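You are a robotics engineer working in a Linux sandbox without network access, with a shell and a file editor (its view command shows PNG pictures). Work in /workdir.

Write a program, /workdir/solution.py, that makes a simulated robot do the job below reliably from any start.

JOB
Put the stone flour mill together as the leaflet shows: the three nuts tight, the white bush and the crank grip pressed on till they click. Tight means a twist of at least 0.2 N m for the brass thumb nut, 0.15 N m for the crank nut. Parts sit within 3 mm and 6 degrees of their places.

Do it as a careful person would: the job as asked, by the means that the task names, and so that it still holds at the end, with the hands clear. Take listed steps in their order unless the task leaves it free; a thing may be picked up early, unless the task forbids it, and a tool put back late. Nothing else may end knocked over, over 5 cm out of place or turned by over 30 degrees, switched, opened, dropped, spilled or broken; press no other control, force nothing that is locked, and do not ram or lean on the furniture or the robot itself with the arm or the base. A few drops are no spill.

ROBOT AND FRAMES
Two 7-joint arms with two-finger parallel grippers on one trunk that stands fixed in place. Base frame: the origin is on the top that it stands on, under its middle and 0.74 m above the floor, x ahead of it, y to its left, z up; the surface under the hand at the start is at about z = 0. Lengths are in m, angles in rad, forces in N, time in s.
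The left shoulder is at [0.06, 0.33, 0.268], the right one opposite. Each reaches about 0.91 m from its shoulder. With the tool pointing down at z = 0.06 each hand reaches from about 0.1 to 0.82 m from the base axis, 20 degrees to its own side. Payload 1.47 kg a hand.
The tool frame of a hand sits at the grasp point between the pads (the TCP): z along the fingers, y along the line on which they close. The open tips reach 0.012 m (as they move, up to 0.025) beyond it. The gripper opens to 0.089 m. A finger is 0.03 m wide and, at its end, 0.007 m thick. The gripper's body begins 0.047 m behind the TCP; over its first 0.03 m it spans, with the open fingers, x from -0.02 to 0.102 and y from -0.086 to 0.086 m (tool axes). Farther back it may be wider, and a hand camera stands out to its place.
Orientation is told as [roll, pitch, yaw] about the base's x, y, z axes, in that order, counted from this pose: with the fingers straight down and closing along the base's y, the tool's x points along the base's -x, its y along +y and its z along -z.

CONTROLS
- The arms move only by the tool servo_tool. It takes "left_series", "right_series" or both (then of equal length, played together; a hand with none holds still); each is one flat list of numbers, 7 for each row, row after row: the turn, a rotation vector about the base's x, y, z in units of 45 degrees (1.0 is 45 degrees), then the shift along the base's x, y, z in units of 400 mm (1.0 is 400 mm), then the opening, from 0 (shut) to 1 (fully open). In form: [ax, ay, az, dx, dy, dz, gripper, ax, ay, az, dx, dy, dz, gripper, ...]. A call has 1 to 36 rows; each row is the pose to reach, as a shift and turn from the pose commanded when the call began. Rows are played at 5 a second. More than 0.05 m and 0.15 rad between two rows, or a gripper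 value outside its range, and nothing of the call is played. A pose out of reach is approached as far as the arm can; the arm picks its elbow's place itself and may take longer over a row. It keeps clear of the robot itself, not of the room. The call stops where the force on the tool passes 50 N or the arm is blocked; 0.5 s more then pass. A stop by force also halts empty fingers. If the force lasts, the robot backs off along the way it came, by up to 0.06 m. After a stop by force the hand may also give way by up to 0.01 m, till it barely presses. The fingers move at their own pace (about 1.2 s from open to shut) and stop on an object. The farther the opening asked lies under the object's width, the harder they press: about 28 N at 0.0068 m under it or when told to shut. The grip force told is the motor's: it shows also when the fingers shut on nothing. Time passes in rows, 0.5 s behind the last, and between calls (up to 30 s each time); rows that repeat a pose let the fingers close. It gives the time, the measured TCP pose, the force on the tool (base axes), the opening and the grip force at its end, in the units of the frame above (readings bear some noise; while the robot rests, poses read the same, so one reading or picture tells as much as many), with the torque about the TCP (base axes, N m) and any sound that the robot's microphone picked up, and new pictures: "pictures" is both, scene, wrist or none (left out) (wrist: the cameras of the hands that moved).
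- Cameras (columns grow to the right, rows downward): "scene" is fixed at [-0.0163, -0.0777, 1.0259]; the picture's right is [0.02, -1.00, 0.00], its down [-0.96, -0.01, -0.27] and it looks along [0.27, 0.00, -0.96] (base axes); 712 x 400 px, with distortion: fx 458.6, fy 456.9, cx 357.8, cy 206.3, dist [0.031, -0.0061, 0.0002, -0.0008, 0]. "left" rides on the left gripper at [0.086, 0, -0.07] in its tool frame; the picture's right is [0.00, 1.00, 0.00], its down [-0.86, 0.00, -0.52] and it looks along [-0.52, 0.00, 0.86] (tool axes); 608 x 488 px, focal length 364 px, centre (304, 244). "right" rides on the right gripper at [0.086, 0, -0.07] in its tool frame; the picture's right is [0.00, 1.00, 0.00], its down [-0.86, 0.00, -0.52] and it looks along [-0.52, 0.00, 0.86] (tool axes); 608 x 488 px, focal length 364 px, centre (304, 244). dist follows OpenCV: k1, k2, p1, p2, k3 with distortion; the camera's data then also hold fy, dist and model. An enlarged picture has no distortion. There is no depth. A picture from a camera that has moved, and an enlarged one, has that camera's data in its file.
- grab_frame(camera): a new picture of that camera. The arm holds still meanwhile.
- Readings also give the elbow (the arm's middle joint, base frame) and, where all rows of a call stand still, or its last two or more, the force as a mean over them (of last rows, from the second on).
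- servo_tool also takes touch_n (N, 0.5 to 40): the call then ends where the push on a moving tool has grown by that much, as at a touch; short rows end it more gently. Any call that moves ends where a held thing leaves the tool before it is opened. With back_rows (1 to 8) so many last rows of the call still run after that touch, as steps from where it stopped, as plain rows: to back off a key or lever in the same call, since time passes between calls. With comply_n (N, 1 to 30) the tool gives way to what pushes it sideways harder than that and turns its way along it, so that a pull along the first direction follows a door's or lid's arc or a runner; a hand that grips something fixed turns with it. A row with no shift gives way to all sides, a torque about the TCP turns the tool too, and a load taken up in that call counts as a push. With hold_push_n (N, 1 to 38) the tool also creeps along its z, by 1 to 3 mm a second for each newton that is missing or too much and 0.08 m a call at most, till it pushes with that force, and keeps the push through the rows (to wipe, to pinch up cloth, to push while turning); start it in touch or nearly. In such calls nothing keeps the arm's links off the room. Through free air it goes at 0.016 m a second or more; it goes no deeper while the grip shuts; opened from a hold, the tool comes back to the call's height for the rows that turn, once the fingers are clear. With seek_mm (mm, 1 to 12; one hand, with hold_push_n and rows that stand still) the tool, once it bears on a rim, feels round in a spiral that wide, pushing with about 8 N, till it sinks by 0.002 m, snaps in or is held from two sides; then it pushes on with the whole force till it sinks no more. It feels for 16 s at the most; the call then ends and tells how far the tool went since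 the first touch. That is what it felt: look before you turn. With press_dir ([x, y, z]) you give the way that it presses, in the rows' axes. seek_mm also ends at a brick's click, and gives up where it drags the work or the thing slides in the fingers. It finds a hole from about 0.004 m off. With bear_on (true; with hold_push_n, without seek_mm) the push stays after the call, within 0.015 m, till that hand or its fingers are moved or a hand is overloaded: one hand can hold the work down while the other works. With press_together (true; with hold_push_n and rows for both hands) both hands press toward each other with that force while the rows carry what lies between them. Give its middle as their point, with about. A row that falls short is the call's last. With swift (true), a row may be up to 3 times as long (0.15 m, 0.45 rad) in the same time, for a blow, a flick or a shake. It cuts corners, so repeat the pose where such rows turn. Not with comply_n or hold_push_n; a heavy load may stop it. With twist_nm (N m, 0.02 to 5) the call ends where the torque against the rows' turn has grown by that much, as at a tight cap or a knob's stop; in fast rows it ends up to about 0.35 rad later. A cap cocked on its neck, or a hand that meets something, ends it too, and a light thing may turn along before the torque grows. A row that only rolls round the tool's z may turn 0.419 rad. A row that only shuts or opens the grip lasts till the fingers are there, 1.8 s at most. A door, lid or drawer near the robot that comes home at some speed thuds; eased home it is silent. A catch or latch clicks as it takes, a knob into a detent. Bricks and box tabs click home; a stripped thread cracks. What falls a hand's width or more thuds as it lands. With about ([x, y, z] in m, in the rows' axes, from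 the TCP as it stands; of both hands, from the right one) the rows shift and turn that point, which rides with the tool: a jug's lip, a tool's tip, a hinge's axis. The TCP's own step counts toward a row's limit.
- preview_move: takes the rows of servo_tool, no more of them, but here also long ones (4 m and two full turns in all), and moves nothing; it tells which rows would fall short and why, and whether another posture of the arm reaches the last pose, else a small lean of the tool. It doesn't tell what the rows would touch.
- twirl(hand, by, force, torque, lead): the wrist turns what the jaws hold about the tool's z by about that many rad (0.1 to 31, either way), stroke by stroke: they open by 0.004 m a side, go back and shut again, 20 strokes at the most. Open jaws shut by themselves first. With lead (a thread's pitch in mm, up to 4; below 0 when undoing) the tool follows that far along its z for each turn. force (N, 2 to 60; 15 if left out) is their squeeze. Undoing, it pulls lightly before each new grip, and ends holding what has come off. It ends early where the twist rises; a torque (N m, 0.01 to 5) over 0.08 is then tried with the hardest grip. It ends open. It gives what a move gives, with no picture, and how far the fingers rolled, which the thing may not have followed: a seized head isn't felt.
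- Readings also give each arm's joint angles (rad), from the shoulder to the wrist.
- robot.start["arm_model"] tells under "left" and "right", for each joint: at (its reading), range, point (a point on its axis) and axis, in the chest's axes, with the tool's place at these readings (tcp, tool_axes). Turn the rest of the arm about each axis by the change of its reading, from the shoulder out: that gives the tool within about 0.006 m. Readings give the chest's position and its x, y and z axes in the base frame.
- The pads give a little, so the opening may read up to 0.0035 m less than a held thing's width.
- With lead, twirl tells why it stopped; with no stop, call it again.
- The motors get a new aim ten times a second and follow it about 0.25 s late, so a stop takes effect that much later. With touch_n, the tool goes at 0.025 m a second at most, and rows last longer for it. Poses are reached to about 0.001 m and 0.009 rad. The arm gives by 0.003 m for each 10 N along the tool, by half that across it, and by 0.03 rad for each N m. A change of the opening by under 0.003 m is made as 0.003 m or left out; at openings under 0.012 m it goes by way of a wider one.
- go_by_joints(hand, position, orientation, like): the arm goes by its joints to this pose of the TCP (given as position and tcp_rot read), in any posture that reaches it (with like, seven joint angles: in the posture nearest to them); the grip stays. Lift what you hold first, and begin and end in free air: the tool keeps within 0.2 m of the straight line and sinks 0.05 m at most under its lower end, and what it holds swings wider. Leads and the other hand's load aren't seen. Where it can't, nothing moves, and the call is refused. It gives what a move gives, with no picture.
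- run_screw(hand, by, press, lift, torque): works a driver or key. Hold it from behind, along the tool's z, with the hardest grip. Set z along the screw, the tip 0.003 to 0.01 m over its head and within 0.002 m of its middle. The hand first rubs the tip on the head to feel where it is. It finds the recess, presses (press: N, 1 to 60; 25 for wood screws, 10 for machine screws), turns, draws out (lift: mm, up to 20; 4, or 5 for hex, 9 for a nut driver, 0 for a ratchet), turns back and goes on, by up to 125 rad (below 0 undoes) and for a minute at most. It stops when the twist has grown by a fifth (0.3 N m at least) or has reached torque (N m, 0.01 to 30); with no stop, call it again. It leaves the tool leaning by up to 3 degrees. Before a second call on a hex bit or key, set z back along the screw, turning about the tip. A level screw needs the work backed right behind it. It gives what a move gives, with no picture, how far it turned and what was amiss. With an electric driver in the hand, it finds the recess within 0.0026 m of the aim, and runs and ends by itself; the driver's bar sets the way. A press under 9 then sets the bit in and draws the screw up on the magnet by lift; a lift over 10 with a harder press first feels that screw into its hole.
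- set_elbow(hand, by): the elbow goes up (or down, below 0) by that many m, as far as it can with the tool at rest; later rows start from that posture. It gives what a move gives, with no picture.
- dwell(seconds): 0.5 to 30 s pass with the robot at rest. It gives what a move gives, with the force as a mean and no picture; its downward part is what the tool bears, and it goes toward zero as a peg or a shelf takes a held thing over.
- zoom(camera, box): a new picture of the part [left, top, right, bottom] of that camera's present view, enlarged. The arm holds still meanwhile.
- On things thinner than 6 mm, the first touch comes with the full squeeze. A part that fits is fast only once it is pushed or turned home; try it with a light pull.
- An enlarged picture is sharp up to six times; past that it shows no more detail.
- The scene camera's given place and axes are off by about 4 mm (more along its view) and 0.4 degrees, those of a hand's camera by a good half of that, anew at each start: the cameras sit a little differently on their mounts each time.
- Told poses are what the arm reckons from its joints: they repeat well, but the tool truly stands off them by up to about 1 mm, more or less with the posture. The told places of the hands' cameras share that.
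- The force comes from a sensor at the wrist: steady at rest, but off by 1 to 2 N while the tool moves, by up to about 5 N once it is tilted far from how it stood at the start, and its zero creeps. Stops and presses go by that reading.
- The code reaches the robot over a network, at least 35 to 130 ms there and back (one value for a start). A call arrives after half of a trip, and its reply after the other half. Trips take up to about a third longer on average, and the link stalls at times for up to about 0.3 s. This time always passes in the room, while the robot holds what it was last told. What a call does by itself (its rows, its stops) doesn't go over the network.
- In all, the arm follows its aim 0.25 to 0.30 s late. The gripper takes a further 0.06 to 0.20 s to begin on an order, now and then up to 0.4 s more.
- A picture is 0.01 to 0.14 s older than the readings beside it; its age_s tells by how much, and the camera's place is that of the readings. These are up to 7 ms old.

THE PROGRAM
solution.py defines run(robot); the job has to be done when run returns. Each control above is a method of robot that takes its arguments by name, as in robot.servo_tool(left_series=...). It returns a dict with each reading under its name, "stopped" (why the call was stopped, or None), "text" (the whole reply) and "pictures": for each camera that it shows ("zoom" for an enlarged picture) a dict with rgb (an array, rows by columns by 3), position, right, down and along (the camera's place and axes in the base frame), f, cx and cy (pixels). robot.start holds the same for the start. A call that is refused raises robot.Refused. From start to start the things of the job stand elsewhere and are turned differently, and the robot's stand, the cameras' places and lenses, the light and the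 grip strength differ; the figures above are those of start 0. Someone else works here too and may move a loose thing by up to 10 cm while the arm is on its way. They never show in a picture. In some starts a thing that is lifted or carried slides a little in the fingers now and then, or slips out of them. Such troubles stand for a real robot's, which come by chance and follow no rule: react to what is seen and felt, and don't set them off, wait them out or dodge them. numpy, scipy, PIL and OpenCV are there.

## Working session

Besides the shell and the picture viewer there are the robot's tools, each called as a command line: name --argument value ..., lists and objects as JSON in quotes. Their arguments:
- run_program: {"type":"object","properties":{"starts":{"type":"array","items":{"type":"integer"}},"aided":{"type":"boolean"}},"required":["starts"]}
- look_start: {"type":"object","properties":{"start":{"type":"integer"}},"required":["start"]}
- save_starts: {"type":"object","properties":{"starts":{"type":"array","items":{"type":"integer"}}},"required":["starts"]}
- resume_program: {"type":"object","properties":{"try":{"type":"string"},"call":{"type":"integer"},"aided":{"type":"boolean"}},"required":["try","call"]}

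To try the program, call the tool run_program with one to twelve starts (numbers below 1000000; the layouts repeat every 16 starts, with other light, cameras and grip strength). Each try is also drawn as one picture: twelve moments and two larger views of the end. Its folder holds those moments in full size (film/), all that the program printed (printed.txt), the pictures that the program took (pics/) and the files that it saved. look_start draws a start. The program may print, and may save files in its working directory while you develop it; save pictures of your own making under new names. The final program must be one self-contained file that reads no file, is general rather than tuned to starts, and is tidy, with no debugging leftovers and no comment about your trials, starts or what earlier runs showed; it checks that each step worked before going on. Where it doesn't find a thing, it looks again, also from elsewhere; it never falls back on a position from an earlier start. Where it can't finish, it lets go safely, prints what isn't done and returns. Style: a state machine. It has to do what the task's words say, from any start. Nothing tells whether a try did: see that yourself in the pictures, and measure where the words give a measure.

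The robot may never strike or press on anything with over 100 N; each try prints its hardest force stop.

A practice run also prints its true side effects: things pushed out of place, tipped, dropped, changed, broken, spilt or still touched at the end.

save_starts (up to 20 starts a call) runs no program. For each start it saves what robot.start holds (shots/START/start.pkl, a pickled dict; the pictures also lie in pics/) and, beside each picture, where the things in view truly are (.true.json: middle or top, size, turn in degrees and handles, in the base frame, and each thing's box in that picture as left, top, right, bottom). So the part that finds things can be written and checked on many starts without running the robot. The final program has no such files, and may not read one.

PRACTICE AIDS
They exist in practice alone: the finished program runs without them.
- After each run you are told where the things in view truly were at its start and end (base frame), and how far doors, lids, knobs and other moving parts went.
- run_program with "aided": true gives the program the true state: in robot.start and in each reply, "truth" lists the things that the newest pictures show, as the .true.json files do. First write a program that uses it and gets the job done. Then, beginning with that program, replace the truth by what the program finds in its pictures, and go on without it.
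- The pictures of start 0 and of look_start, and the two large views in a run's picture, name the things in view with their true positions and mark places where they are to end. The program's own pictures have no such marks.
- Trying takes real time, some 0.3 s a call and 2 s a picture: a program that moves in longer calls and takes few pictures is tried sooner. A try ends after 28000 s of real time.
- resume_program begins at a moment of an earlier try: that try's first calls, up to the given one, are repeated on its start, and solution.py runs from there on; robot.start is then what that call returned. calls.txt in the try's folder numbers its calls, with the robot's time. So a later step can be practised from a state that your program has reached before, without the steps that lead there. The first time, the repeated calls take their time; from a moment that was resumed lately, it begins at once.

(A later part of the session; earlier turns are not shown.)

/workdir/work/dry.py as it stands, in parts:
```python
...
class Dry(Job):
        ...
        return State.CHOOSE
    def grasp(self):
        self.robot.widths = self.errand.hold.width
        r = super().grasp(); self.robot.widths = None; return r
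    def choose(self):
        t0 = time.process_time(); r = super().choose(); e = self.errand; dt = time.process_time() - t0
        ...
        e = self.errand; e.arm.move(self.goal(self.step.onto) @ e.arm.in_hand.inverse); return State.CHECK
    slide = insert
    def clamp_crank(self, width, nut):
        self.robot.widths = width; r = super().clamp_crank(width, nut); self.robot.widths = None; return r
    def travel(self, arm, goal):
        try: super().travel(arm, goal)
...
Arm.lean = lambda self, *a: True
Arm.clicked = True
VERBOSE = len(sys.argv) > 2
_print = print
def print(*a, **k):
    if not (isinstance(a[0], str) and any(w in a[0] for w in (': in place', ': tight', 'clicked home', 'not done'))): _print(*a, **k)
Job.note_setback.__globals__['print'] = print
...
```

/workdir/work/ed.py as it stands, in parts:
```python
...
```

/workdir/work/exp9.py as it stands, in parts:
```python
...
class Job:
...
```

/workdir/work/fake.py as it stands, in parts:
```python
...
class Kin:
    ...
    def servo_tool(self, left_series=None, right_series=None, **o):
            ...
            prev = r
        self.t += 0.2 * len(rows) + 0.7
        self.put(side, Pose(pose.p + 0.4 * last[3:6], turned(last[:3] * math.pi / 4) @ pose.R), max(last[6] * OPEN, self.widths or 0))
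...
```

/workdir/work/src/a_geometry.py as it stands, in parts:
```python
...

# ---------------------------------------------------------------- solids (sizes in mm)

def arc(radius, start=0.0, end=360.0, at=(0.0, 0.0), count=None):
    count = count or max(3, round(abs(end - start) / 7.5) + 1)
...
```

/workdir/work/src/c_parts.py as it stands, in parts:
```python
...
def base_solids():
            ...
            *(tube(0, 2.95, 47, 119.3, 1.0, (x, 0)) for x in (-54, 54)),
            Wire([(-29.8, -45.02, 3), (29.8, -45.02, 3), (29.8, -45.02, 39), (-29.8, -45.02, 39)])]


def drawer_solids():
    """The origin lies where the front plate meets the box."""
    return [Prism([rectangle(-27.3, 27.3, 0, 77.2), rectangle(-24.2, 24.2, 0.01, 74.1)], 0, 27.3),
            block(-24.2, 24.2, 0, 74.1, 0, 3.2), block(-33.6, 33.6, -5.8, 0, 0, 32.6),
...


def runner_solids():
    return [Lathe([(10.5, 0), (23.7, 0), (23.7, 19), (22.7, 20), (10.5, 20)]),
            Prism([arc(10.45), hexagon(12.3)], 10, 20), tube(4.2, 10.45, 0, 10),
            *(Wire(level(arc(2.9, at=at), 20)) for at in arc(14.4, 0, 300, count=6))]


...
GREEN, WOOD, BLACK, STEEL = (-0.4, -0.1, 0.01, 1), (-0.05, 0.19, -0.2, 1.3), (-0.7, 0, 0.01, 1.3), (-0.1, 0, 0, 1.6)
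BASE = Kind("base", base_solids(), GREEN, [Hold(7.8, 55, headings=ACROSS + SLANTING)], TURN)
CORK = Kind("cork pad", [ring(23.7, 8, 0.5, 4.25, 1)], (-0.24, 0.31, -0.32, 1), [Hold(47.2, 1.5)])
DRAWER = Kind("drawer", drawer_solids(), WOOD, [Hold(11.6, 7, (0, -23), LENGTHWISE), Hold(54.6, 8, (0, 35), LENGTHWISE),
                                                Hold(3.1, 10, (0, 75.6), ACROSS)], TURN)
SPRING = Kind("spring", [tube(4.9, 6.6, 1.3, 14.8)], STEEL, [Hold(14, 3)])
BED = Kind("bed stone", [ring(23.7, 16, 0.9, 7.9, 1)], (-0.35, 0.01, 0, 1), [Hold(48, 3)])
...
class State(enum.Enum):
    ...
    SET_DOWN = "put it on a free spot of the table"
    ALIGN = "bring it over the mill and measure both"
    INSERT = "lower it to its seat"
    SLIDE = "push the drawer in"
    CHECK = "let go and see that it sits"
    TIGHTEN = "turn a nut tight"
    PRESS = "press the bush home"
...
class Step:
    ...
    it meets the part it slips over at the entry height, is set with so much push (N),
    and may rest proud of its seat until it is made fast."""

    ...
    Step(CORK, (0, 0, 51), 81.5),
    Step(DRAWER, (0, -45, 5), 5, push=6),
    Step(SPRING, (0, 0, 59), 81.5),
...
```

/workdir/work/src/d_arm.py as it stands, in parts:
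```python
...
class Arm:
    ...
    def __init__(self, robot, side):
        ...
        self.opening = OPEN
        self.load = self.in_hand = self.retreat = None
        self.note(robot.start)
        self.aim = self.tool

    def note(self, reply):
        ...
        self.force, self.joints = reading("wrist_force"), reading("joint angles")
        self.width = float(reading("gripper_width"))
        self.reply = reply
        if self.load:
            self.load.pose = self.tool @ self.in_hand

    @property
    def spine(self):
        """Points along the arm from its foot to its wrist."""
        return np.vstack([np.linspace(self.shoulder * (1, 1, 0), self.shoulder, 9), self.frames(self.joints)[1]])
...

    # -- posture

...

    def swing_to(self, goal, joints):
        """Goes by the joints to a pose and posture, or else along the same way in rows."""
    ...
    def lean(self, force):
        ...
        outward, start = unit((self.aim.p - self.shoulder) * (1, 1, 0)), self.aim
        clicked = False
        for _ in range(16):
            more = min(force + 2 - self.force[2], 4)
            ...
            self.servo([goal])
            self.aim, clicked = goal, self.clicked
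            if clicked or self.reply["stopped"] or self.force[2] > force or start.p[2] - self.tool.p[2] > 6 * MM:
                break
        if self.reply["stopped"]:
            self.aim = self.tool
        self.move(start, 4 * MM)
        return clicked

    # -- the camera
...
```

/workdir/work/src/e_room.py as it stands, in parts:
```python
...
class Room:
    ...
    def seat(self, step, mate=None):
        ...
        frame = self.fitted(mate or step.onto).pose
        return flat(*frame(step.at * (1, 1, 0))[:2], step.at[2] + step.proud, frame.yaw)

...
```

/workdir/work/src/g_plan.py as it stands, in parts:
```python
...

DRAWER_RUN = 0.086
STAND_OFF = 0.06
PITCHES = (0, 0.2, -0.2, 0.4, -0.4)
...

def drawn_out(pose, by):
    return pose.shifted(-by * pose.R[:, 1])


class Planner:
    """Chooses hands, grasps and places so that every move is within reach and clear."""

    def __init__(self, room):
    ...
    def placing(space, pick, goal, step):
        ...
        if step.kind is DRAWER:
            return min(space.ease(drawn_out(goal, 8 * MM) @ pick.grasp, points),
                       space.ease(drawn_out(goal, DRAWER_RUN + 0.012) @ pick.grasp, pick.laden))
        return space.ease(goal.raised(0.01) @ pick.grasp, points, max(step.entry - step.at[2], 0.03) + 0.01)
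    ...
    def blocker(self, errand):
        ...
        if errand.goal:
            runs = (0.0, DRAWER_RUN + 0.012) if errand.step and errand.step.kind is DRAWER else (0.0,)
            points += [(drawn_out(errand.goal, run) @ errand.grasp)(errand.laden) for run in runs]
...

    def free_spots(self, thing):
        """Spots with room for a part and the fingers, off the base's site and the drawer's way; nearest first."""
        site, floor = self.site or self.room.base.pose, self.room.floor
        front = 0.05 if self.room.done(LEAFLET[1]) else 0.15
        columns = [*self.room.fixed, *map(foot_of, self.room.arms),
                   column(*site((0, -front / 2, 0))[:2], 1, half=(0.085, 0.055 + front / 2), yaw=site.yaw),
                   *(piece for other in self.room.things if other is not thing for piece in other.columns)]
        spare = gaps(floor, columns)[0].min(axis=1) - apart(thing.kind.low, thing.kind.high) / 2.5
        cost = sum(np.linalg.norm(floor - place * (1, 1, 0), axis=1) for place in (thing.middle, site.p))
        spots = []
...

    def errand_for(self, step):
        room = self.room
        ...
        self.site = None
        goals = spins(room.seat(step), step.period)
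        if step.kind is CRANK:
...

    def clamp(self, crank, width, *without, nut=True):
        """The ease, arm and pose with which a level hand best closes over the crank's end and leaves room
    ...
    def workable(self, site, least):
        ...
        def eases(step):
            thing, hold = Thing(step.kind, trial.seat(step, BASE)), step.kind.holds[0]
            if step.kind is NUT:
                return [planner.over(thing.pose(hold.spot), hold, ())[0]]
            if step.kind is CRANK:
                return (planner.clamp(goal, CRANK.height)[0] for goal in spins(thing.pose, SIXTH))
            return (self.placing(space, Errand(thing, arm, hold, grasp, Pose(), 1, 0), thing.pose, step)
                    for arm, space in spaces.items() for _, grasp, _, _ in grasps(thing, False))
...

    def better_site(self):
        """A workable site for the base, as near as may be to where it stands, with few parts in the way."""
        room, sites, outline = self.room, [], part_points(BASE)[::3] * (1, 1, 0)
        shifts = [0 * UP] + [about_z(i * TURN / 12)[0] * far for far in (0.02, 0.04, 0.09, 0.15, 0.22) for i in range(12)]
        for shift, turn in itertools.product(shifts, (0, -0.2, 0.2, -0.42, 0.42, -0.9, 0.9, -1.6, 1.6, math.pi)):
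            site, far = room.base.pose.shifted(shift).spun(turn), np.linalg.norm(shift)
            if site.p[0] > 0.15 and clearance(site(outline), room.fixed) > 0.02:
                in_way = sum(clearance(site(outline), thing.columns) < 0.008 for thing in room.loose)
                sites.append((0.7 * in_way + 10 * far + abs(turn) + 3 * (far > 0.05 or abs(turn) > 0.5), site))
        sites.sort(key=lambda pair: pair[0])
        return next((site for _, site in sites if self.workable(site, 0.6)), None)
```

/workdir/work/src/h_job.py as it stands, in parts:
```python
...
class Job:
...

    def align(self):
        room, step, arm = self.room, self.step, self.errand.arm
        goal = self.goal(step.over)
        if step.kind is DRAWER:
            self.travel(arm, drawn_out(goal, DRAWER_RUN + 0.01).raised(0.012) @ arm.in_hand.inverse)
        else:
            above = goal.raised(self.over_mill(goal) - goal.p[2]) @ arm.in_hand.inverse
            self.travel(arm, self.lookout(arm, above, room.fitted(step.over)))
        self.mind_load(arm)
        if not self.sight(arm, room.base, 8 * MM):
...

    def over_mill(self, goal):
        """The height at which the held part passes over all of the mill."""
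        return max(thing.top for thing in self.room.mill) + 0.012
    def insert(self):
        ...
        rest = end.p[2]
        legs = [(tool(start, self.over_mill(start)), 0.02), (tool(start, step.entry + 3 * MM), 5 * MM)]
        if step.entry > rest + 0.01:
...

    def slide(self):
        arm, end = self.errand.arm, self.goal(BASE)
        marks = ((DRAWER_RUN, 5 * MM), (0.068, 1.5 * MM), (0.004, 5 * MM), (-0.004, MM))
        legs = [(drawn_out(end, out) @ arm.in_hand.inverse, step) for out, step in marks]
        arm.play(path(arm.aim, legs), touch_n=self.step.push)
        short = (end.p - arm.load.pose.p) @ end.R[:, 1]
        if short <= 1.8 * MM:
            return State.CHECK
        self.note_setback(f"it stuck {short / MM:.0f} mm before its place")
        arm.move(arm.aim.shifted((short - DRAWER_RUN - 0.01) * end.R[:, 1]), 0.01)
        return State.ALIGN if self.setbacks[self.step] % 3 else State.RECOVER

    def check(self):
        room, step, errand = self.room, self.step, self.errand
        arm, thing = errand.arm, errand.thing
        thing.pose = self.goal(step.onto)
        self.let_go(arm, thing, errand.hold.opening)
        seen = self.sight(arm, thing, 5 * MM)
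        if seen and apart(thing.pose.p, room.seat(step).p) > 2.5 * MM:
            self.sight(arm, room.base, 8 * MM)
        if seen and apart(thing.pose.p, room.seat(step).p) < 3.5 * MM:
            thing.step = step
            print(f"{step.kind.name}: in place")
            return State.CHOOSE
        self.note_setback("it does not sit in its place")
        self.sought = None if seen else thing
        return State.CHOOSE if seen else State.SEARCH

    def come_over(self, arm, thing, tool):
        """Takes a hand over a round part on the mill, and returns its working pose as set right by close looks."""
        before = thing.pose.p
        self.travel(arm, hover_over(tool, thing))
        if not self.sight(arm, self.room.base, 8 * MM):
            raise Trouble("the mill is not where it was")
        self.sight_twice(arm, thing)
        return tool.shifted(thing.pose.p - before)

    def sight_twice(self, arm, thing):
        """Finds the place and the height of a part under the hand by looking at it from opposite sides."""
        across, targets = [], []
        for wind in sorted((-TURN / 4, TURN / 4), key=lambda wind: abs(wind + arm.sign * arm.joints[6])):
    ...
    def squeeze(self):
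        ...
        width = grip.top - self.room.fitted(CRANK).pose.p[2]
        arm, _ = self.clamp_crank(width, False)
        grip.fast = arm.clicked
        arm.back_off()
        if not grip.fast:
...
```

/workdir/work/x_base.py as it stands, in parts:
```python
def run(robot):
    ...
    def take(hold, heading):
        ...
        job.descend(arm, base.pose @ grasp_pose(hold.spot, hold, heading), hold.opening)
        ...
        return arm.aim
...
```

View /workdir/work/m.png

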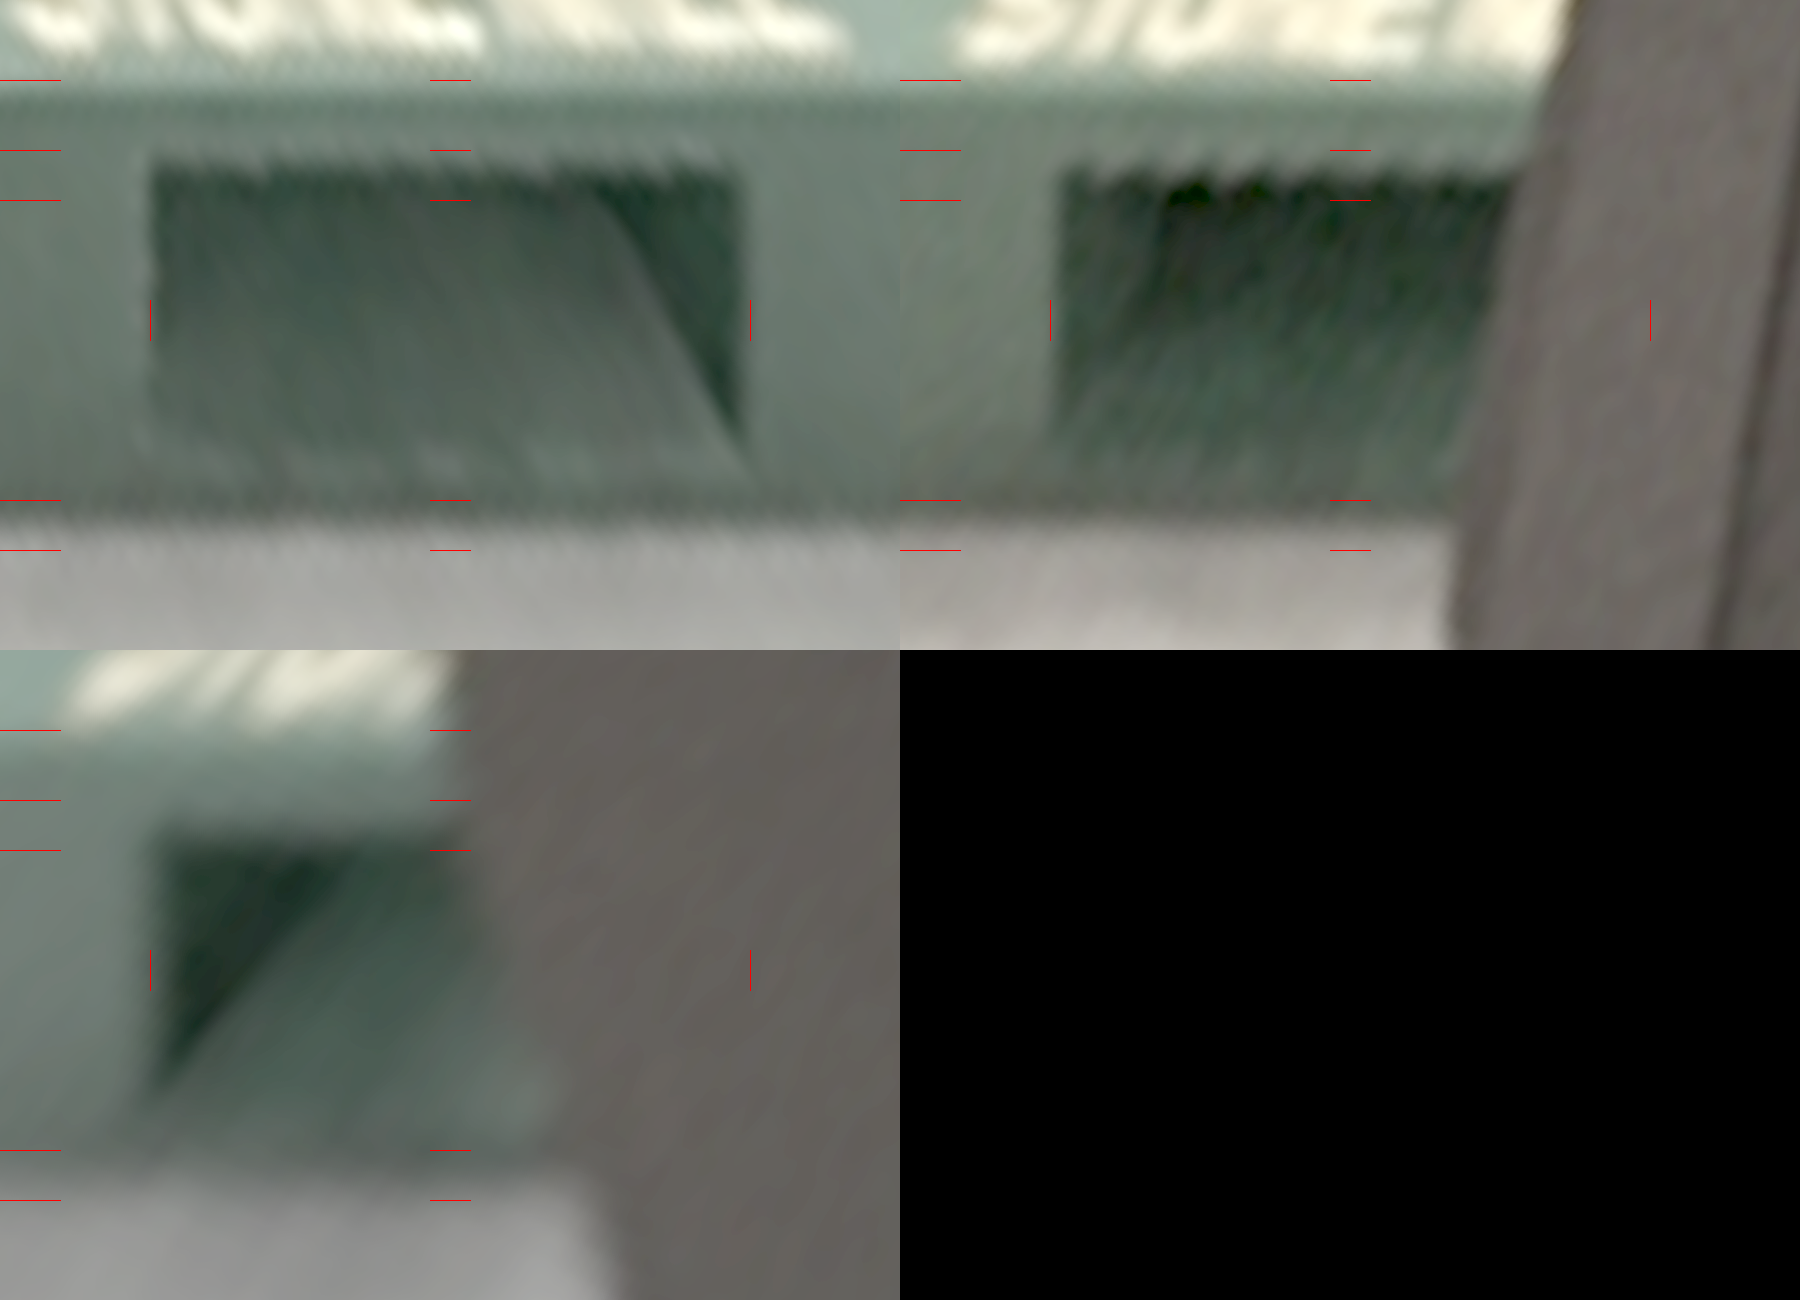

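```bash
cd /workdir/work; python3 - <<'E'
from ed import *
between(C, '    return [Prism([rectangle(-27.3', '\n\n\ndef runner_solids', '''    return [Prism([rectangle(-28.6, 28.6, 0, 77.6), rectangle(-25.1, 25.1, 0.01, 73.8)], 0, 27.3),
            block(-25.1, 25.1, 0, 73.8, 0, 3.2), block(-33.6, 33.6, -5.8, 0, 0, 32.6),
            Prism([rectangle(-5.9, 5.9, -27.5, -5.8, 2)], 6, 25.3)]''')
sub(C, '(-29.8, -45.02, 3), (29.8, -45.02, 3), (29.8, -45.02, 39), (-29.8, -45.02, 39)', '(-29.8, -45.02, 5), (29.8, -45.02, 5), (29.8, -45.02, 38), (-29.8, -45.02, 38)')
sub(C, '[Hold(7.8, 55, headings=ACROSS + SLANTING)]', '[Hold(7.8, 55), Hold(7.8, 64)]')
between(C, 'DRAWER = Kind(', 'SPRING = Kind', '''DRAWER = Kind("drawer", drawer_solids(), WOOD, [Hold(57.8, 6, (0, 22), LENGTHWISE), Hold(3.9, 10, (0, 75.7), ACROSS)],
              TURN)
DRAWER_KNOB = Hold(12, 7, (0, -24), LENGTHWISE)
''')
sub(C, '''    ALIGN = "bring''', '''    DRAG = "drag the base toward a place where it can be worked on"
    ALIGN = "bring''')
sub(C, '''    SLIDE = "push the drawer in"
''', '''    SLIDE = "start the drawer into its opening"
''')
sub(C, '''    TIGHTEN = "turn''', '''    SHUT = "shut the drawer"
    TIGHTEN = "turn''')
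sub(C, 'Step(DRAWER, (0, -45, 5), 5, push=6),', 'Step(DRAWER, (0, -45, 5), 5, push=5, fasten=State.SHUT, proud=44),')
sub(C, 'and may rest proud of its seat until it is made fast.', 'and may stand proud of its seat until it is made fast.')

# arm
sub(D, '''        self.load = self.in_hand = self.retreat = None
''', '''        self.load = self.in_hand = self.retreat = None
        self.clicks = 0
''')
sub(D, '''        self.width = float(reading("gripper_width"))
        self.reply = reply
''', '''        self.width, self.squeeze = float(reading("gripper_width")), float(reading("gripper_force"))
        self.clicks += any(sound in str(reply.get("heard")) for sound in ("snap", "click"))
        self.reply = reply
''')
between(D, '    @property\n    def clicked', '    # -- posture', '')
sub(D, '''    def swing_to(self''', '''    def shut_on(self, width):
        """Shuts the jaws, and makes sure that they hold something of this width."""
        self.set_opening(0.0)
        if self.squeeze < 20:
            self.play([self.aim] * 3)
        if abs(self.width - width) > 2.5 * MM:
            raise Trouble(f"the jaws closed to {self.width / MM:.0f} mm")

    def swing_to(self''')
sub(D, '''        clicked = False
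        for _ in range(16):''', '''        clicks = self.clicks
        for _ in range(16):''')
sub(D, '''            self.aim, clicked = goal, self.clicked
            if clicked or self.reply["stopped"] or self.force[2] > force or start.p[2] - self.tool.p[2] > 6 * MM:
                break
        if self.reply["stopped"]:
            self.aim = self.tool
        self.move(start, 4 * MM)
        return clicked
''', '''            self.aim = self.tool if self.reply["stopped"] else goal
            sunk = start.p[2] - self.tool.p[2]
            if self.clicks > clicks or self.reply["stopped"] or self.force[2] > force or sunk > 6 * MM:
                break
        self.move(start, 4 * MM)
        return self.clicks > clicks

    def haul(self, shift):
        """Drags a heavy thing over the table with part of its weight taken off, and then eases off."""
        start, end = self.aim, self.aim.raised(3 * MM).shifted(shift + 5 * MM * unit(shift))
        self.servo(path(start, [(start.raised(3 * MM), MM), (end, 4 * MM)]))
        self.aim = self.tool if self.reply["stopped"] else end
        self.move(Pose((*self.tool.p[:2], start.p[2]), start.R), 3 * MM)
''')
# room
sub(E, '''        return flat(*frame(step.at * (1, 1, 0))[:2], step.at[2] + step.proud, frame.yaw)''',
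'''        home = flat(*frame(step.at * (1, 1, 0))[:2], step.at[2], frame.yaw)
        return drawn_out(home, step.proud) if step.kind is DRAWER else home.raised(step.proud)''')
between(G, 'def drawn_out', 'class Planner', '''def sagging(seat):
    """A drawer that has been started into its opening, with its front down on the table."""
    return seat @ Pose((0, 0, -4.4 * MM), turned((0.1, 0, 0)))


def track(start, goal):
    """The outlines of the base as it is dragged to a goal, and may turn on the way."""
    rim = level(BASE.solids[0].loops[0], 0)
    rim = along(rim, 0.01)[0]
    return np.vstack([pose.spun(slew * min(7 * apart(pose.p, start.p), 0.3))(rim)
                      for pose in line(start, goal, 0.012) for slew in (-1, 0, 1)])


''')
sub(G, '''    rim = level(BASE.solids[0].loops[0], 0)
    rim = along(rim, 0.01)[0]
''', '''    rim = along(level(BASE.solids[0].loops[0], 0), 0.01)[0]
''')
sub(A, '''

# ---------------------------------------------------------------- solids''', '''

def drawn_out(pose, by):
    return pose.shifted(-by * pose.R[:, 1])


# ---------------------------------------------------------------- solids''')
sub(G, 'DRAWER_RUN = 0.086\n', 'DRAWER_RUN = 0.042\nHAUL = 0.05\n')
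sub(G, '''            return min(space.ease(drawn_out(goal, 8 * MM) @ pick.grasp, points),
                       space.ease(drawn_out(goal, DRAWER_RUN + 0.012) @ pick.grasp, pick.laden))''',
'''            return min(space.ease(drawn_out(goal, 0.012) @ pick.grasp, points),
                       space.ease(drawn_out(goal, DRAWER_RUN + 0.008) @ pick.grasp, pick.laden))''')
sub(G, 'runs = (0.0, DRAWER_RUN + 0.012) if', 'runs = (0.0, DRAWER_RUN + 0.008) if')
between(G, '    def free_spots', '        spare = gaps', '''    def free_spots(self, thing):
        """Spots with room for a part and the fingers, off the base's and the drawer's way; nearest first."""
        site, floor = self.site or self.room.base.pose, self.room.floor
        front = 0.05 if self.room.done(LEAFLET[1]) else 0.15
        columns = [*self.room.fixed, *map(foot_of, self.room.arms),
                   column(*site((0, -front / 2, 0))[:2], 1, half=(0.085, 0.055 + front / 2), yaw=site.yaw),
                   *(column(*pose.p[:2], 1, 0.09) for pose in line(self.room.base.pose, site, 0.02) if self.site),
                   *(piece for other in self.room.things if other is not thing for piece in other.columns)]
''')
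between(G, '    def errand_for', '        goals = spins(room.seat', '''    def tow(self):
        """A drag of the base toward its site; what lies in its way goes first."""
        base, spaces = self.room.base, self.spaces(self.room.mill)
        way = self.site.p - base.pose.p
        goal = base.pose.shifted(unit(way) * min(np.linalg.norm(way), HAUL))
        for thing in self.room.loose:
            if clearance(track(base.pose, goal), thing.columns) < 6 * MM:
                return self.aside(thing)
        picks = [pick for pick in self.picks(base, spaces, True) if pick.ease > 0]
        for pick in picks:
            pick.merit += 0.5 * abs((goal @ pick.grasp).R[:, 1] @ unit(way))
        errand = best(pick.to(goal, spaces[pick.arm].ease(goal @ pick.grasp, hand_points(pick.hold.opening)))
                      for pick in picks)
        return errand if feasible(errand) else None

    def errand_for(self, step):
        room, base = self.room, self.room.base.pose
        if not room.done(LEAFLET[0]) and not self.workable(base, 0.4 if self.site else 0.1):
            self.site = self.site and Pose(self.site.p, base.R)
            if not (self.site and self.workable(self.site, 0.5)):
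                self.site = self.better_site()
            return self.site and self.tow()
        self.site = None
''')
sub(G, '''    def clamp(self, crank''', '''    def at_knob(self, drawer):
        """The ease, arm and grasp with which a hand best takes the drawer's knob and pushes it home."""
        points, choices = hand_points(DRAWER_KNOB.opening), []
        home = drawn_out(self.room.seat(LEAFLET[1]), 8 * MM - LEAFLET[1].proud)
        for (arm, space), heading in itertools.product(self.spaces((drawer,)).items(), DRAWER_KNOB.headings):
            grasp = grasp_pose(DRAWER_KNOB.spot, DRAWER_KNOB, heading)
            choices.append((min(space.ease(pose.raised(5 * MM) @ grasp, points) for pose in (drawer.pose, home)), arm, grasp))
        return max(choices, key=lambda choice: choice[0] * (1.1 if choice[1] is self.busy else 1.0))

    def clamp(self, crank''')
sub(G, '''            if step.kind is NUT:
                return [planner.over(thing.pose(hold.spot), hold, ())[0]]
''', '''            if step.kind is NUT:
                return [planner.over(thing.pose(hold.spot), hold, ())[0]]
            if step.kind is DRAWER and planner.at_knob(thing)[0] <= least:
                return []
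''')
between(G, '    def better_site', None, '''    def better_site(self):
        """A workable site for the base, as near as may be to where it stands, with few parts in the way."""
        room, base, sites = self.room, self.room.base.pose, []
        fixed = [*room.fixed, *map(foot_of, room.arms)]
        room_now = min(clearance(track(base, base), fixed) - 2 * MM, 0.01)
        for far, bearing in itertools.product((0.03, 0.05, 0.075, 0.1, 0.14, 0.19, 0.25), np.arange(16) * TURN / 16):
            site = base.shifted(far * about_z(bearing)[:, 0])
            outlines = track(base, site)
            if site.p[0] > 0.15 and clearance(outlines, fixed) > room_now:
                in_way = sum(clearance(outlines, thing.columns) < 6 * MM for thing in room.loose)
                sites.append((0.3 * in_way + 10 * far, site))
        sites.sort(key=lambda pair: pair[0])
        return next((site for _, site in sites if self.workable(site, 0.7)), None)
''')

# job
sub(H, '''        arm.set_opening(0.0)
        if abs(arm.width - hold.width) > 2.5 * MM:
            raise Trouble(f"the jaws closed to {arm.width / MM:.0f} mm")
        view =''', '''        arm.shut_on(hold.width)
        if thing.kind is BASE:
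            return State.DRAG
        view =''')
sub(H, '''    def align(self):
        room, step, arm = self.room, self.step, self.errand.arm
        goal = self.goal(step.over)
        if step.kind is DRAWER:
            self.travel(arm, drawn_out(goal, DRAWER_RUN + 0.01).raised(0.012) @ arm.in_hand.inverse)
        else:
            above = goal.raised(self.over_mill(goal) - goal.p[2]) @ arm.in_hand.inverse
            self.travel(arm, self.lookout(arm, above, room.fitted(step.over)))
''', '''    def drag(self):
        arm, base, before = self.errand.arm, self.room.base, self.errand.arm.tool.p
        arm.haul(self.errand.goal.p - base.pose.p)
        base.pose = base.pose.shifted((arm.tool.p - before) * (1, 1, 0))
        self.let_go(arm, base, self.errand.hold.opening)
        if self.sight(arm, base, 8 * MM, (0.0, -0.33, 0.33)):
            return State.CHOOSE
        self.sought = base
        return State.SEARCH

    def align(self):
        room, step, arm = self.room, self.step, self.errand.arm
        goal = self.goal(step.over)
        above = goal.raised(self.over_mill - goal.p[2]) @ arm.in_hand.inverse
        self.travel(arm, self.lookout(arm, above, room.fitted(step.over)))
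''')
sub(H, '''    def over_mill(self, goal):
''', '''    @property
    def over_mill(self):
''')
s = open(H).read().replace('self.over_mill(start)', 'self.over_mill'); open(H, 'w').write(s)
between(H, '    def slide(self):', '    def check(self):', '''    def slide(self):
        arm, drawer, end = self.errand.arm, self.errand.thing, self.goal(BASE)
        start = drawn_out(end, DRAWER_RUN + 0.008).raised(0.012)
        self.travel(arm, start @ arm.in_hand.inverse)
        self.mind_load(arm)
        marks = ((DRAWER_RUN, 5 * MM), (DRAWER_RUN - 0.016, MM), (0.0, 3 * MM))
        legs = [(drawn_out(end, out).raised(2 * MM) @ arm.in_hand.inverse, step) for out, step in marks]
        arm.play(path(arm.aim, legs), touch_n=self.step.push)
        short = (end.p - drawer.pose.p) @ end.R[:, 1]
        if short > 3 * MM:
            self.note_setback(f"it stuck {short / MM:.0f} mm before its place")
            arm.move(arm.aim.shifted((start.p - drawer.pose.p) * (1, 1, 0)), 0.01)
            return State.ALIGN if self.setbacks[self.step] % 3 else State.RECOVER
        arm.move(sagging(end) @ arm.in_hand.inverse, MM, touch_n=3)
        drawer.pose, drawer.step = sagging(end), self.step
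        self.let_go(arm, drawer, self.errand.hold.opening)
        return State.CHOOSE

    def shut(self):
        step, drawer = self.step, self.room.done(self.step)
        _, arm, grasp = self.planner.at_knob(drawer)
        self.take_over(arm)
        arm.set_opening(DRAWER_KNOB.opening)
        self.travel(arm, hover_over(drawer.pose @ grasp, drawer))
        if not self.sight(arm, drawer, 6 * MM):
            raise Trouble("it is not where it was")
        self.descend(arm, drawer.pose @ grasp, DRAWER_KNOB.opening)
        arm.shut_on(DRAWER_KNOB.width)
        home = drawn_out(self.room.seat(step), -step.proud)
        marks = (((home.p - drawer.pose.p) @ home.R[:, 1], MM), (4 * MM, 3 * MM), (-4 * MM, MM))
        legs = [(drawn_out(home, out).raised(0.7 * MM) @ grasp, length) for out, length in marks]
        arm.play(path(arm.aim, legs), touch_n=step.push)
        drawer.pose = drawn_out(home, max((home.p - (arm.tool @ grasp.inverse).p) @ home.R[:, 1], 0))
        self.let_go(arm, drawer, DRAWER_KNOB.opening)
        if not (self.sight(arm, drawer, 4 * MM) and self.sight(arm, self.room.base, 4 * MM)):
            raise Trouble("it can't be made out")
        gap = apart(drawer.pose.p, self.room.base.pose(step.at))
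        if gap > 2 * MM:
            raise Trouble(f"it stands {gap / MM:.0f} mm off its place")
        drawer.fast = True
        print("drawer: shut")
        return State.CHOOSE

''')
sub(H, '''        arm.set_opening(0.0)
        if abs(arm.width - width) > 3 * MM:
            raise Trouble(f"the jaws closed to {arm.width / MM:.0f} mm")
        return arm, partner''', '''        arm.shut_on(width)
        return arm, partner''')
sub(H, '''        arm, _ = self.clamp_crank(width, False)
        grip.fast = arm.clicked
''', '''        clicks = {arm: arm.clicks for arm in self.arms}
        arm, _ = self.clamp_crank(width, False)
        grip.fast = arm.clicks > clicks[arm]
''')
sub(H, '''        arm.set_opening(0.0)
        start, past''', '''        arm.shut_on(hold.width)
        start, past''')
sub('dry.py', '''    slide = insert
''', '')
sub('dry.py', '''    def grasp(self):
        self.robot.widths = self.errand.hold.width
        r = super().grasp(); self.robot.widths = None; return r
''', '')
sub('dry.py', '''    def clamp_crank(self, width, nut):
        self.robot.widths = width; r = super().clamp_crank(width, nut); self.robot.widths = None; return r
''', '')
sub('dry.py', 'Arm.clicked = True\n', '''def _shut_on(self, width): self.set_opening(width); self.clicks += 1
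Arm.shut_on = _shut_on
''')
sub('dry.py', "': tight', ", "': tight', ': shut', ")
sub('fake.py', "self.t += 0.2 * len(rows) + 0.7", "self.t += 0.2 * len(rows) + 0.7; assert len(rows) <= 36")
E
(python3 dry.py 0,1,2,3,4,5,6,7 > d1.txt 2>&1 &  python3 dry.py 8,9,10,11,12,13,14,15 > d2.txt 2>&1; wait); cat d1.txt d2.txt | cut -c1-170
```

```text
layout 0
   cork pad: cork pad right from [0.13 0.04] to SEAT ease 0.37 w 47 lean 0.00 cpu 0
   drawer: drawer right from [ 0.19 -0.29] to (array([ 0.15, -0.12]), -60) ease 1.17 w 4 lean 0.40 cpu 0
   drawer: pillar right from [ 0.32 -0.08] to (array([ 0.18, -0.01]), -30) ease 1.18 w 18 lean 0.00 cpu 0
   drawer: pillar right from [ 0.32 -0.14] to (array([ 0.46, -0.07]), -30) ease 1.21 w 18 lean 0.00 cpu 0
   bed stone: bed stone right from [0.17 0.27] to (array([0.23, 0.17]), 30) ease 1.09 w 48 lean 0.40 cpu 0
   runner stone: runner stone right from [0.1  0.16] to (array([0.17, 0.12]), 30) ease 1.18 w 48 lean 0.40 cpu 0
   brass nut: brass nut right from [ 0.08 -0.09] to SEAT ease 0.25 w 25 lean 0.00 cpu 0
   crank grip: crank grip left from [0.3  0.27] to (array([ 0.46, -0.01]), -120) ease 0.55 w 25 lean 0.60 cpu 1
   => finished True trips 25 sim 560 calls 353 cpu 10
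layout 1
   drawer: drawer right from [ 0.12 -0.01] to (array([ 0.19, -0.17]), 90) ease 1.18 w 58 lean 0.40 cpu 0
   drawer: brass nut right from [0.26 0.04] to (array([0.3 , 0.15]), 0) ease 1.16 w 25 lean 0.00 cpu 0
   drawer: bush right from [ 0.24 -0.04] to (array([ 0.25, -0.12]), -90) ease 1.17 w 27 lean 0.00 cpu 0
   drawer: drawer left from [ 0.17 -0.17] to SEAT ease 0.42 w 58 lean 0.00 cpu 0
   bed stone: bed stone left from [0.05 0.16] to (array([0.1 , 0.14]), 30) ease 1.13 w 48 lean 0.40 cpu 0
   bed stone: bed stone right from [0.1  0.14] to SEAT ease 0.43 w 48 lean 0.00 cpu 0
   runner stone: runner stone left from [0.58 0.12] to (array([0.58, 0.14]), 0) ease 1.15 w 48 lean 0.40 cpu 1
   pillar: pillar left from [ 0.49 -0.04] to SEAT ease 0.27 w 18 lean 0.00 cpu 0
   bridge: bridge left from [0.26 0.35] to (array([0.28, 0.3 ]), -30) ease 1.17 w 59 lean 0.20 cpu 0
   brass nut: brass nut right from [ 0.06 -0.14] to (array([ 0.12, -0.1 ]), -30) ease 1.13 w 25 lean 0.40 cpu 0
   crank grip: crank grip left from [0.54 0.3 ] to (array([0.51, 0.21]), 157) ease 1.24 w 25 lean 0.00 cpu 0
   crank grip: crank grip right from [0.49 0.22] to (array([0.49, 0.22]), 0) ease 0.98 w 25 lean 0.60 cpu 0
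   => finished True trips 28 sim 669 calls 411 cpu 13
layout 2
   pillar: pillar right from [ 0.14 -0.2 ] to (array([ 0.23, -0.07]), 30) ease 1.11 w 18 lean 0.40 cpu 0
   pillar: pillar left from [ 0.13 -0.25] to (array([ 0.23, -0.09]), -30) ease 0.58 w 18 lean 0.40 cpu 0
   casing: casing left from [0.2  0.26] to (array([0.25, 0.22]), 0) ease 1.18 w 60 lean 0.40 cpu 0
   brass nut: brass nut left from [ 0.51 -0.3 ] to (array([ 0.41, -0.1 ]), 60) ease 0.35 w 25 lean 0.40 cpu 1
   washer: washer left from [0.2  0.43] to (array([0.25, 0.3 ]), -30) ease 1.13 w 21 lean 0.40 cpu 0
   washer: washer right from [0.25 0.3 ] to SEAT ease 0.28 w 21 lean 0.00 cpu 0
   crank grip: crank grip left from [0.59 0.15] to (array([0.55, 0.17]), 173) ease 1.15 w 25 lean 0.20 cpu 1
   crank grip: crank grip right from [0.54 0.17] to (array([0.54, 0.17]), -30) ease 0.77 w 25 lean 0.60 cpu 0
   => finished True trips 26 sim 649 calls 390 cpu 16
layout 3
   cork pad: base right from [ 0.35 -0.08] to (array([ 0.33, -0.04]), 114) ease 1.24 w 8 lean 0.00 cpu 1
   cork pad: base right from [ 0.33 -0.03] to (array([ 0.32, -0.01]), 114) ease 1.24 w 8 lean 0.00 cpu 1
   cork pad: cork pad right from [0.16 0.27] to (array([0.28, 0.17]), 30) ease 0.65 w 47 lean 0.40 cpu 1
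   drawer: casing right from [0.42 0.08] to (array([0.33, 0.17]), 30) ease 1.24 w 60 lean 0.00 cpu 0
   drawer: shaft right from [ 0.48 -0.04] to (array([ 0.42, -0.1 ]), 30) ease 1.24 w 14 lean 0.00 cpu 1
   lid: lid right from [ 0.19 -0.4 ] to (array([ 0.26, -0.18]), 60) ease 1.17 w 59 lean 0.40 cpu 0
   bush: bush right from [ 0.27 -0.4 ] to SEAT ease 0.42 w 27 lean 0.00 cpu 0
   crank nut: crank nut right from [0.26 0.09] to (array([0.26, 0.12]), -30) ease 1.03 w 27 lean 0.40 cpu 1
   crank grip: crank grip left from [0.36 0.26] to (array([0.33, 0.16]), 41) ease 1.21 w 25 lean 0.00 cpu 0
   crank grip: crank grip left from [0.34 0.17] to (array([0.52, 0.04]), -120) ease 0.62 w 25 lean 0.60 cpu 1
   => finished True trips 28 sim 599 calls 371 cpu 14
layout 4
   drawer: washer right from [0.27 0.06] to (array([0.31, 0.15]), -90) ease 1.04 w 21 lean 0.00 cpu 0
   bed stone: bed stone left from [0.2  0.23] to (array([0.22, 0.18]), -30) ease 0.98 w 48 lean 0.40 cpu 0
   pillar: pillar left from [ 0.21 -0.34] to (array([ 0.28, -0.15]), 0) ease 1.16 w 18 lean 0.40 cpu 0
   brass nut: brass nut left from [ 0.17 -0.25] to (array([ 0.23, -0.15]), 0) ease 1.16 w 25 lean 0.40 cpu 0
   bush: bush right from [ 0.22 -0.41] to (array([ 0.26, -0.26]), 30) ease 1.21 w 27 lean 0.40 cpu 1
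   washer: washer right from [0.31 0.15] to (array([0.31, 0.17]), -90) ease 1.11 w 21 lean 0.40 cpu 1
   washer: washer right from [0.31 0.17] to SEAT ease 0.21 w 21 lean 0.00 cpu 0
   crank grip: crank grip left from [0.6  0.09] to (array([0.6 , 0.09]), -90) ease 0.12 w 25 lean 0.60 cpu 0
   => finished True trips 26 sim 631 calls 391 cpu 13
layout 5
   drawer: drawer right from [ 0.29 -0.11] to SEAT ease 0.43 w 58 lean 0.00 cpu 0
   spring: spring right from [0.07 0.22] to (array([0.23, 0.23]), 30) ease 0.30 w 14 lean 0.40 cpu 0
   spring: spring right from [0.23 0.23] to SEAT ease 0.45 w 14 lean 0.00 cpu 0
   runner stone: runner stone right from [0.2  0.33] to (array([0.25, 0.26]), 0) ease 1.11 w 48 lean 0.40 cpu 1
   runner stone: runner stone right from [0.25 0.26] to SEAT ease 0.49 w 48 lean 0.00 cpu 0
   pillar: pillar right from [0.11 0.01] to (array([ 0.17, -0.04]), 0) ease 0.21 w 18 lean 0.20 cpu 1
   brass nut: brass nut right from [ 0.19 -0.22] to (array([ 0.2 , -0.15]), 30) ease 1.11 w 25 lean 0.40 cpu 0
   lid: lid left from [ 0.12 -0.22] to (array([ 0.17, -0.09]), -60) ease 1.07 w 59 lean 0.40 cpu 0
   crank grip: crank grip left from [0.34 0.21] to (array([0.34, 0.18]), 91) ease 1.19 w 25 lean 0.00 cpu 0
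   crank grip: crank grip left from [0.34 0.2 ] to (array([0.49, 0.04]), -120) ease 0.50 w 25 lean 0.60 cpu 1
   => finished True trips 26 sim 614 calls 370 cpu 13
layout 6
   cork pad: base right from [ 0.58 -0.13] to (array([ 0.57, -0.1 ]), 9) ease 1.24 w 8 lean 0.00 cpu 1
   bridge: bridge right from [ 0.2  -0.22] to (array([ 0.23, -0.22]), 60) ease 1.18 w 59 lean 0.40 cpu 0
   brass nut: brass nut right from [ 0.16 -0.43] to (array([ 0.36, -0.26]), 0) ease 1.12 w 25 lean 0.40 cpu 0
   lid: lid right from [ 0.07 -0.53] to (array([ 0.38, -0.26]), 90) ease 1.12 w 59 lean 0.20 cpu 0
   crank: crank right from [ 0.48 -0.43] to (array([ 0.41, -0.34]), -30) ease 0.23 w 24 lean 0.40 cpu 1
   washer: washer right from [0.51 0.13] to SEAT ease 0.28 w 21 lean 0.00 cpu 0
   crank nut: crank nut left from [ 0.44 -0.12] to (array([ 0.42, -0.12]), 0) ease 1.11 w 27 lean 0.20 cpu 1
   crank grip: crank grip left from [ 0.27 -0.02] to (array([ 0.41, -0.06]), 30) ease 0.54 w 25 lean 0.60 cpu 0
   => finished True trips 26 sim 600 calls 367 cpu 14
layout 7
   cork pad: cork pad right from [ 0.12 -0.01] to (array([0.12, 0.09]), -30) ease 0.86 w 47 lean 0.40 cpu 1
   drawer: casing left from [ 0.23 -0.05] to (array([ 0.25, -0.22]), 0) ease 1.03 w 60 lean 0.00 cpu 0
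   drawer: drawer left from [ 0.08 -0.14] to SEAT ease 0.18 w 58 lean 0.00 cpu 0
   NO ROUTE left [ 0.248 -0.216  0.108] -> [ 0.08  -0.138  0.088] load None comfort -1.00 locate
drawer: could not look at a part from close by: the left hand did not get there
   drawer: drawer left from [ 0.08 -0.14] to (array([0.12, 0.15]), 180) ease 0.09 w 4 lean 0.40 cpu 0
   bed stone: bed stone right from [0.2  0.28] to (array([0.23, 0.22]), 0) ease 1.18 w 48 lean 0.40 cpu 0
   pillar: pillar right from [ 0.48 -0.14] to SEAT ease 0.36 w 18 lean 0.00 cpu 0
   brass nut: brass nut left from [ 0.2  -0.31] to (array([ 0.25, -0.23]), 0) ease 1.17 w 25 lean 0.40 cpu 0
   crank grip: crank grip left from [0.23 0.13] to (array([0.27, 0.11]), -174) ease 1.18 w 25 lean 0.00 cpu 0
   crank grip: crank grip right from [0.25 0.1 ] to (array([0.38, 0.07]), -30) ease 0.52 w 25 lean 0.60 cpu 0
   => finished True trips 27 sim 619 calls 381 cpu 18
layout 8
   drawer: runner stone left from [0.26 0.17] to (array([0.34, 0.31]), 30) ease 1.11 w 48 lean 0.00 cpu 0
   drawer: drawer left from [ 0.14 -0.16] to SEAT ease 0.20 w 58 lean 0.00 cpu 0
   spring: spring right from [0.2  0.22] to (array([0.22, 0.22]), 0) ease 0.82 w 14 lean 0.20 cpu 0
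   spring: spring right from [0.22 0.22] to SEAT ease 0.33 w 14 lean 0.00 cpu 0
   bed stone: bed stone right from [0.14 0.24] to (array([0.18, 0.15]), 0) ease 1.02 w 48 lean 0.40 cpu 0
   casing: casing left from [0.17 0.46] to (array([0.34, 0.31]), 0) ease 1.19 w 60 lean 0.40 cpu 1
   hopper: hopper left from [ 0.12 -0.  ] to SEAT ease 0.21 w 60 lean 0.00 cpu 0
   crank grip: crank grip right from [0.27 0.31] to (array([0.26, 0.29]), 91) ease 0.78 w 25 lean 0.20 cpu 0
   crank grip: crank grip left from [0.26 0.31] to (array([0.47, 0.06]), 60) ease 0.45 w 25 lean 0.60 cpu 1
   => finished True trips 25 sim 569 calls 354 cpu 11
layout 9
   drawer: spring right from [0.19 0.14] to (array([0.28, 0.25]), 120) ease 0.90 w 14 lean 0.00 cpu 0
   drawer: drawer right from [ 0.15 -0.09] to SEAT ease 0.27 w 58 lean 0.00 cpu 0
   pillar: pillar left from [ 0.52 -0.09] to (array([0.39, 0.01]), 30) ease 0.66 w 18 lean 0.40 cpu 1
   casing: casing left from [0.25 0.36] to (array([0.25, 0.34]), 0) ease 1.22 w 60 lean 0.40 cpu 0
   casing: casing right from [0.25 0.34] to SEAT ease 0.21 w 60 lean 0.00 cpu 0
   washer: washer left from [0.13 0.18] to (array([0.12, 0.12]), 30) ease 1.18 w 21 lean 0.40 cpu 0
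   crank grip: crank grip left from [0.4  0.42] to (array([0.54, 0.22]), -90) ease 0.40 w 25 lean 0.60 cpu 1
   => finished True trips 24 sim 605 calls 365 cpu 14
layout 10
   drawer: drawer left from [ 0.27 -0.09] to SEAT ease 0.17 w 58 lean 0.00 cpu 0
   casing: casing right from [0.21 0.31] to (array([0.25, 0.23]), 0) ease 1.18 w 60 lean 0.40 cpu 0
   bridge: bridge left from [0.66 0.27] to (array([0.58, 0.22]), 90) ease 0.46 w 59 lean 0.40 cpu 0
   brass nut: brass nut left from [ 0.13 -0.01] to (array([0.18, 0.01]), -30) ease 1.17 w 25 lean 0.40 cpu 1
   crank grip: crank grip left from [ 0.46 -0.03] to (array([ 0.46, -0.04]), 90) ease 0.27 w 25 lean 1.05 cpu 0
   => finished True trips 23 sim 532 calls 340 cpu 10
layout 11
   cork pad: drawer right from [ 0.24 -0.1 ] to (array([0.33, 0.07]), -90) ease 1.20 w 58 lean 0.00 cpu 1
   cork pad: base right from [ 0.08 -0.16] to (array([ 0.13, -0.14]), -153) ease 1.19 w 8 lean 0.40 cpu 0
   cork pad: base right from [ 0.14 -0.14] to (array([ 0.18, -0.12]), -153) ease 1.18 w 8 lean 0.20 cpu 1
   cork pad: base right from [ 0.19 -0.12] to (array([ 0.23, -0.1 ]), -153) ease 1.18 w 8 lean 0.00 cpu 1
   drawer: drawer right from [0.36 0.07] to SEAT ease 0.16 w 58 lean 0.00 cpu 0
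      ?? limit left [0.184 0.007 0.24 ] [ 1.211 -0.514  0.     2.513 -0.013  1.046 -3.021] 0.32025048244686805
      ?? limit left [0.184 0.007 0.096] [ 1.208 -0.241  0.     2.755 -0.022  0.531 -3.012] 0.3891167212143506
      ?? limit left [ 0.207 -0.039  0.038] [ 1.19   0.136  0.     2.521  0.     0.487 -3.048] 0.32245985081442174
      ?? limit left [ 0.207 -0.039  0.093] [ 1.19  -0.014  0.     2.494  0.     0.664 -3.048] 0.3150017622063527
      ?? limit left [ 0.207 -0.039  0.1  ] [ 1.19  -0.032  0.     2.488  0.     0.688 -3.048] 0.31331190156969263
   runner stone: runner stone left from [0.17 0.26] to (array([0.18, 0.17]), -60) ease 0.47 w 48 lean 0.40 cpu 0
   pillar: pillar right from [ 0.22 -0.29] to (array([ 0.25, -0.3 ]), 0) ease 1.19 w 18 lean 0.40 cpu 0
   pillar: pillar left from [ 0.25 -0.3 ] to SEAT ease 0.28 w 18 lean 0.00 cpu 0
   crank grip: crank grip left from [0.25 0.32] to (array([0.46, 0.15]), -120) ease 0.30 w 25 lean 0.60 cpu 1
   => finished True trips 26 sim 590 calls 360 cpu 13
layout 12
   runner stone: runner stone left from [0.67 0.09] to SEAT ease 0.41 w 48 lean 0.00 cpu 0
   bush: bush right from [ 0.21 -0.34] to (array([ 0.25, -0.25]), 30) ease 1.17 w 27 lean 0.40 cpu 0
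   crank nut: crank nut right from [0.34 0.05] to (array([0.34, 0.07]), 0) ease 1.19 w 27 lean 0.40 cpu 1
   crank grip: crank grip right from [0.4  0.15] to (array([0.39, 0.12]), 150) ease 0.58 w 25 lean 0.60 cpu 0
   => finished True trips 22 sim 511 calls 325 cpu 10
layout 13
   cork pad: cork pad left from [0.14 0.25] to (array([0.25, 0.25]), -60) ease 0.24 w 47 lean 0.40 cpu 1
   drawer: lid right from [0.19 0.08] to (array([ 0.22, -0.07]), -30) ease 1.17 w 59 lean 0.00 cpu 0
   brass nut: brass nut left from [0.12 0.04] to (array([0.14, 0.06]), -30) ease 1.04 w 25 lean 0.40 cpu 0
   bush: bush left from [ 0.1  -0.21] to (array([ 0.18, -0.07]), -30) ease 0.89 w 27 lean 0.40 cpu 0
   crank nut: crank nut left from [0.04 0.1 ] to SEAT ease 0.46 w 27 lean 0.00 cpu 0
   crank grip: crank grip left from [0.4  0.46] to (array([0.54, 0.44]), 90) ease 0.45 w 25 lean 0.60 cpu 1
   => finished True trips 24 sim 585 calls 359 cpu 13
layout 14
   drawer: hopper left from [ 0.21 -0.11] to (array([ 0.28, -0.25]), -30) ease 1.17 w 60 lean 0.00 cpu 0
   bed stone: bed stone right from [0.07 0.09] to (array([0.15, 0.06]), -30) ease 0.37 w 48 lean 0.20 cpu 0
   bridge: bridge left from [0.57 0.06] to SEAT ease 0.24 w 59 lean 0.00 cpu 0
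   brass nut: brass nut right from [ 0.09 -0.21] to (array([ 0.17, -0.17]), 0) ease 0.78 w 25 lean 0.40 cpu 0
   brass nut: brass nut left from [ 0.17 -0.17] to SEAT ease 0.38 w 25 lean 0.00 cpu 0
   crank: crank right from [ 0.15 -0.4 ] to (array([ 0.28, -0.27]), 150) ease 0.76 w 24 lean 0.40 cpu 1
   crank grip: crank grip left from [0.43 0.19] to (array([0.41, 0.12]), -120) ease 0.22 w 25 lean 0.60 cpu 0
   => finished True trips 24 sim 573 calls 357 cpu 11
layout 15
   drawer: casing left from [0.21 0.13] to (array([0.36, 0.06]), 30) ease 1.17 w 60 lean 0.00 cpu 0
   drawer: drawer left from [ 0.4  -0.28] to SEAT ease 0.44 w 58 lean 0.00 cpu 0
   spring: spring right from [0.21 0.28] to (array([0.2 , 0.15]), 30) ease 1.19 w 14 lean 0.40 cpu 0
   brass nut: brass nut right from [ 0.32 -0.  ] to SEAT ease 0.14 w 25 lean 0.00 cpu 0
   lid: lid left from [ 0.1  -0.16] to (array([ 0.12, -0.14]), -30) ease 1.12 w 59 lean 0.40 cpu 0
   crank grip: crank grip right from [0.5 0.3] to (array([0.34, 0.14]), 150) ease 1.10 w 25 lean 0.90 cpu 0
   => finished True trips 23 sim 555 calls 345 cpu 11
```

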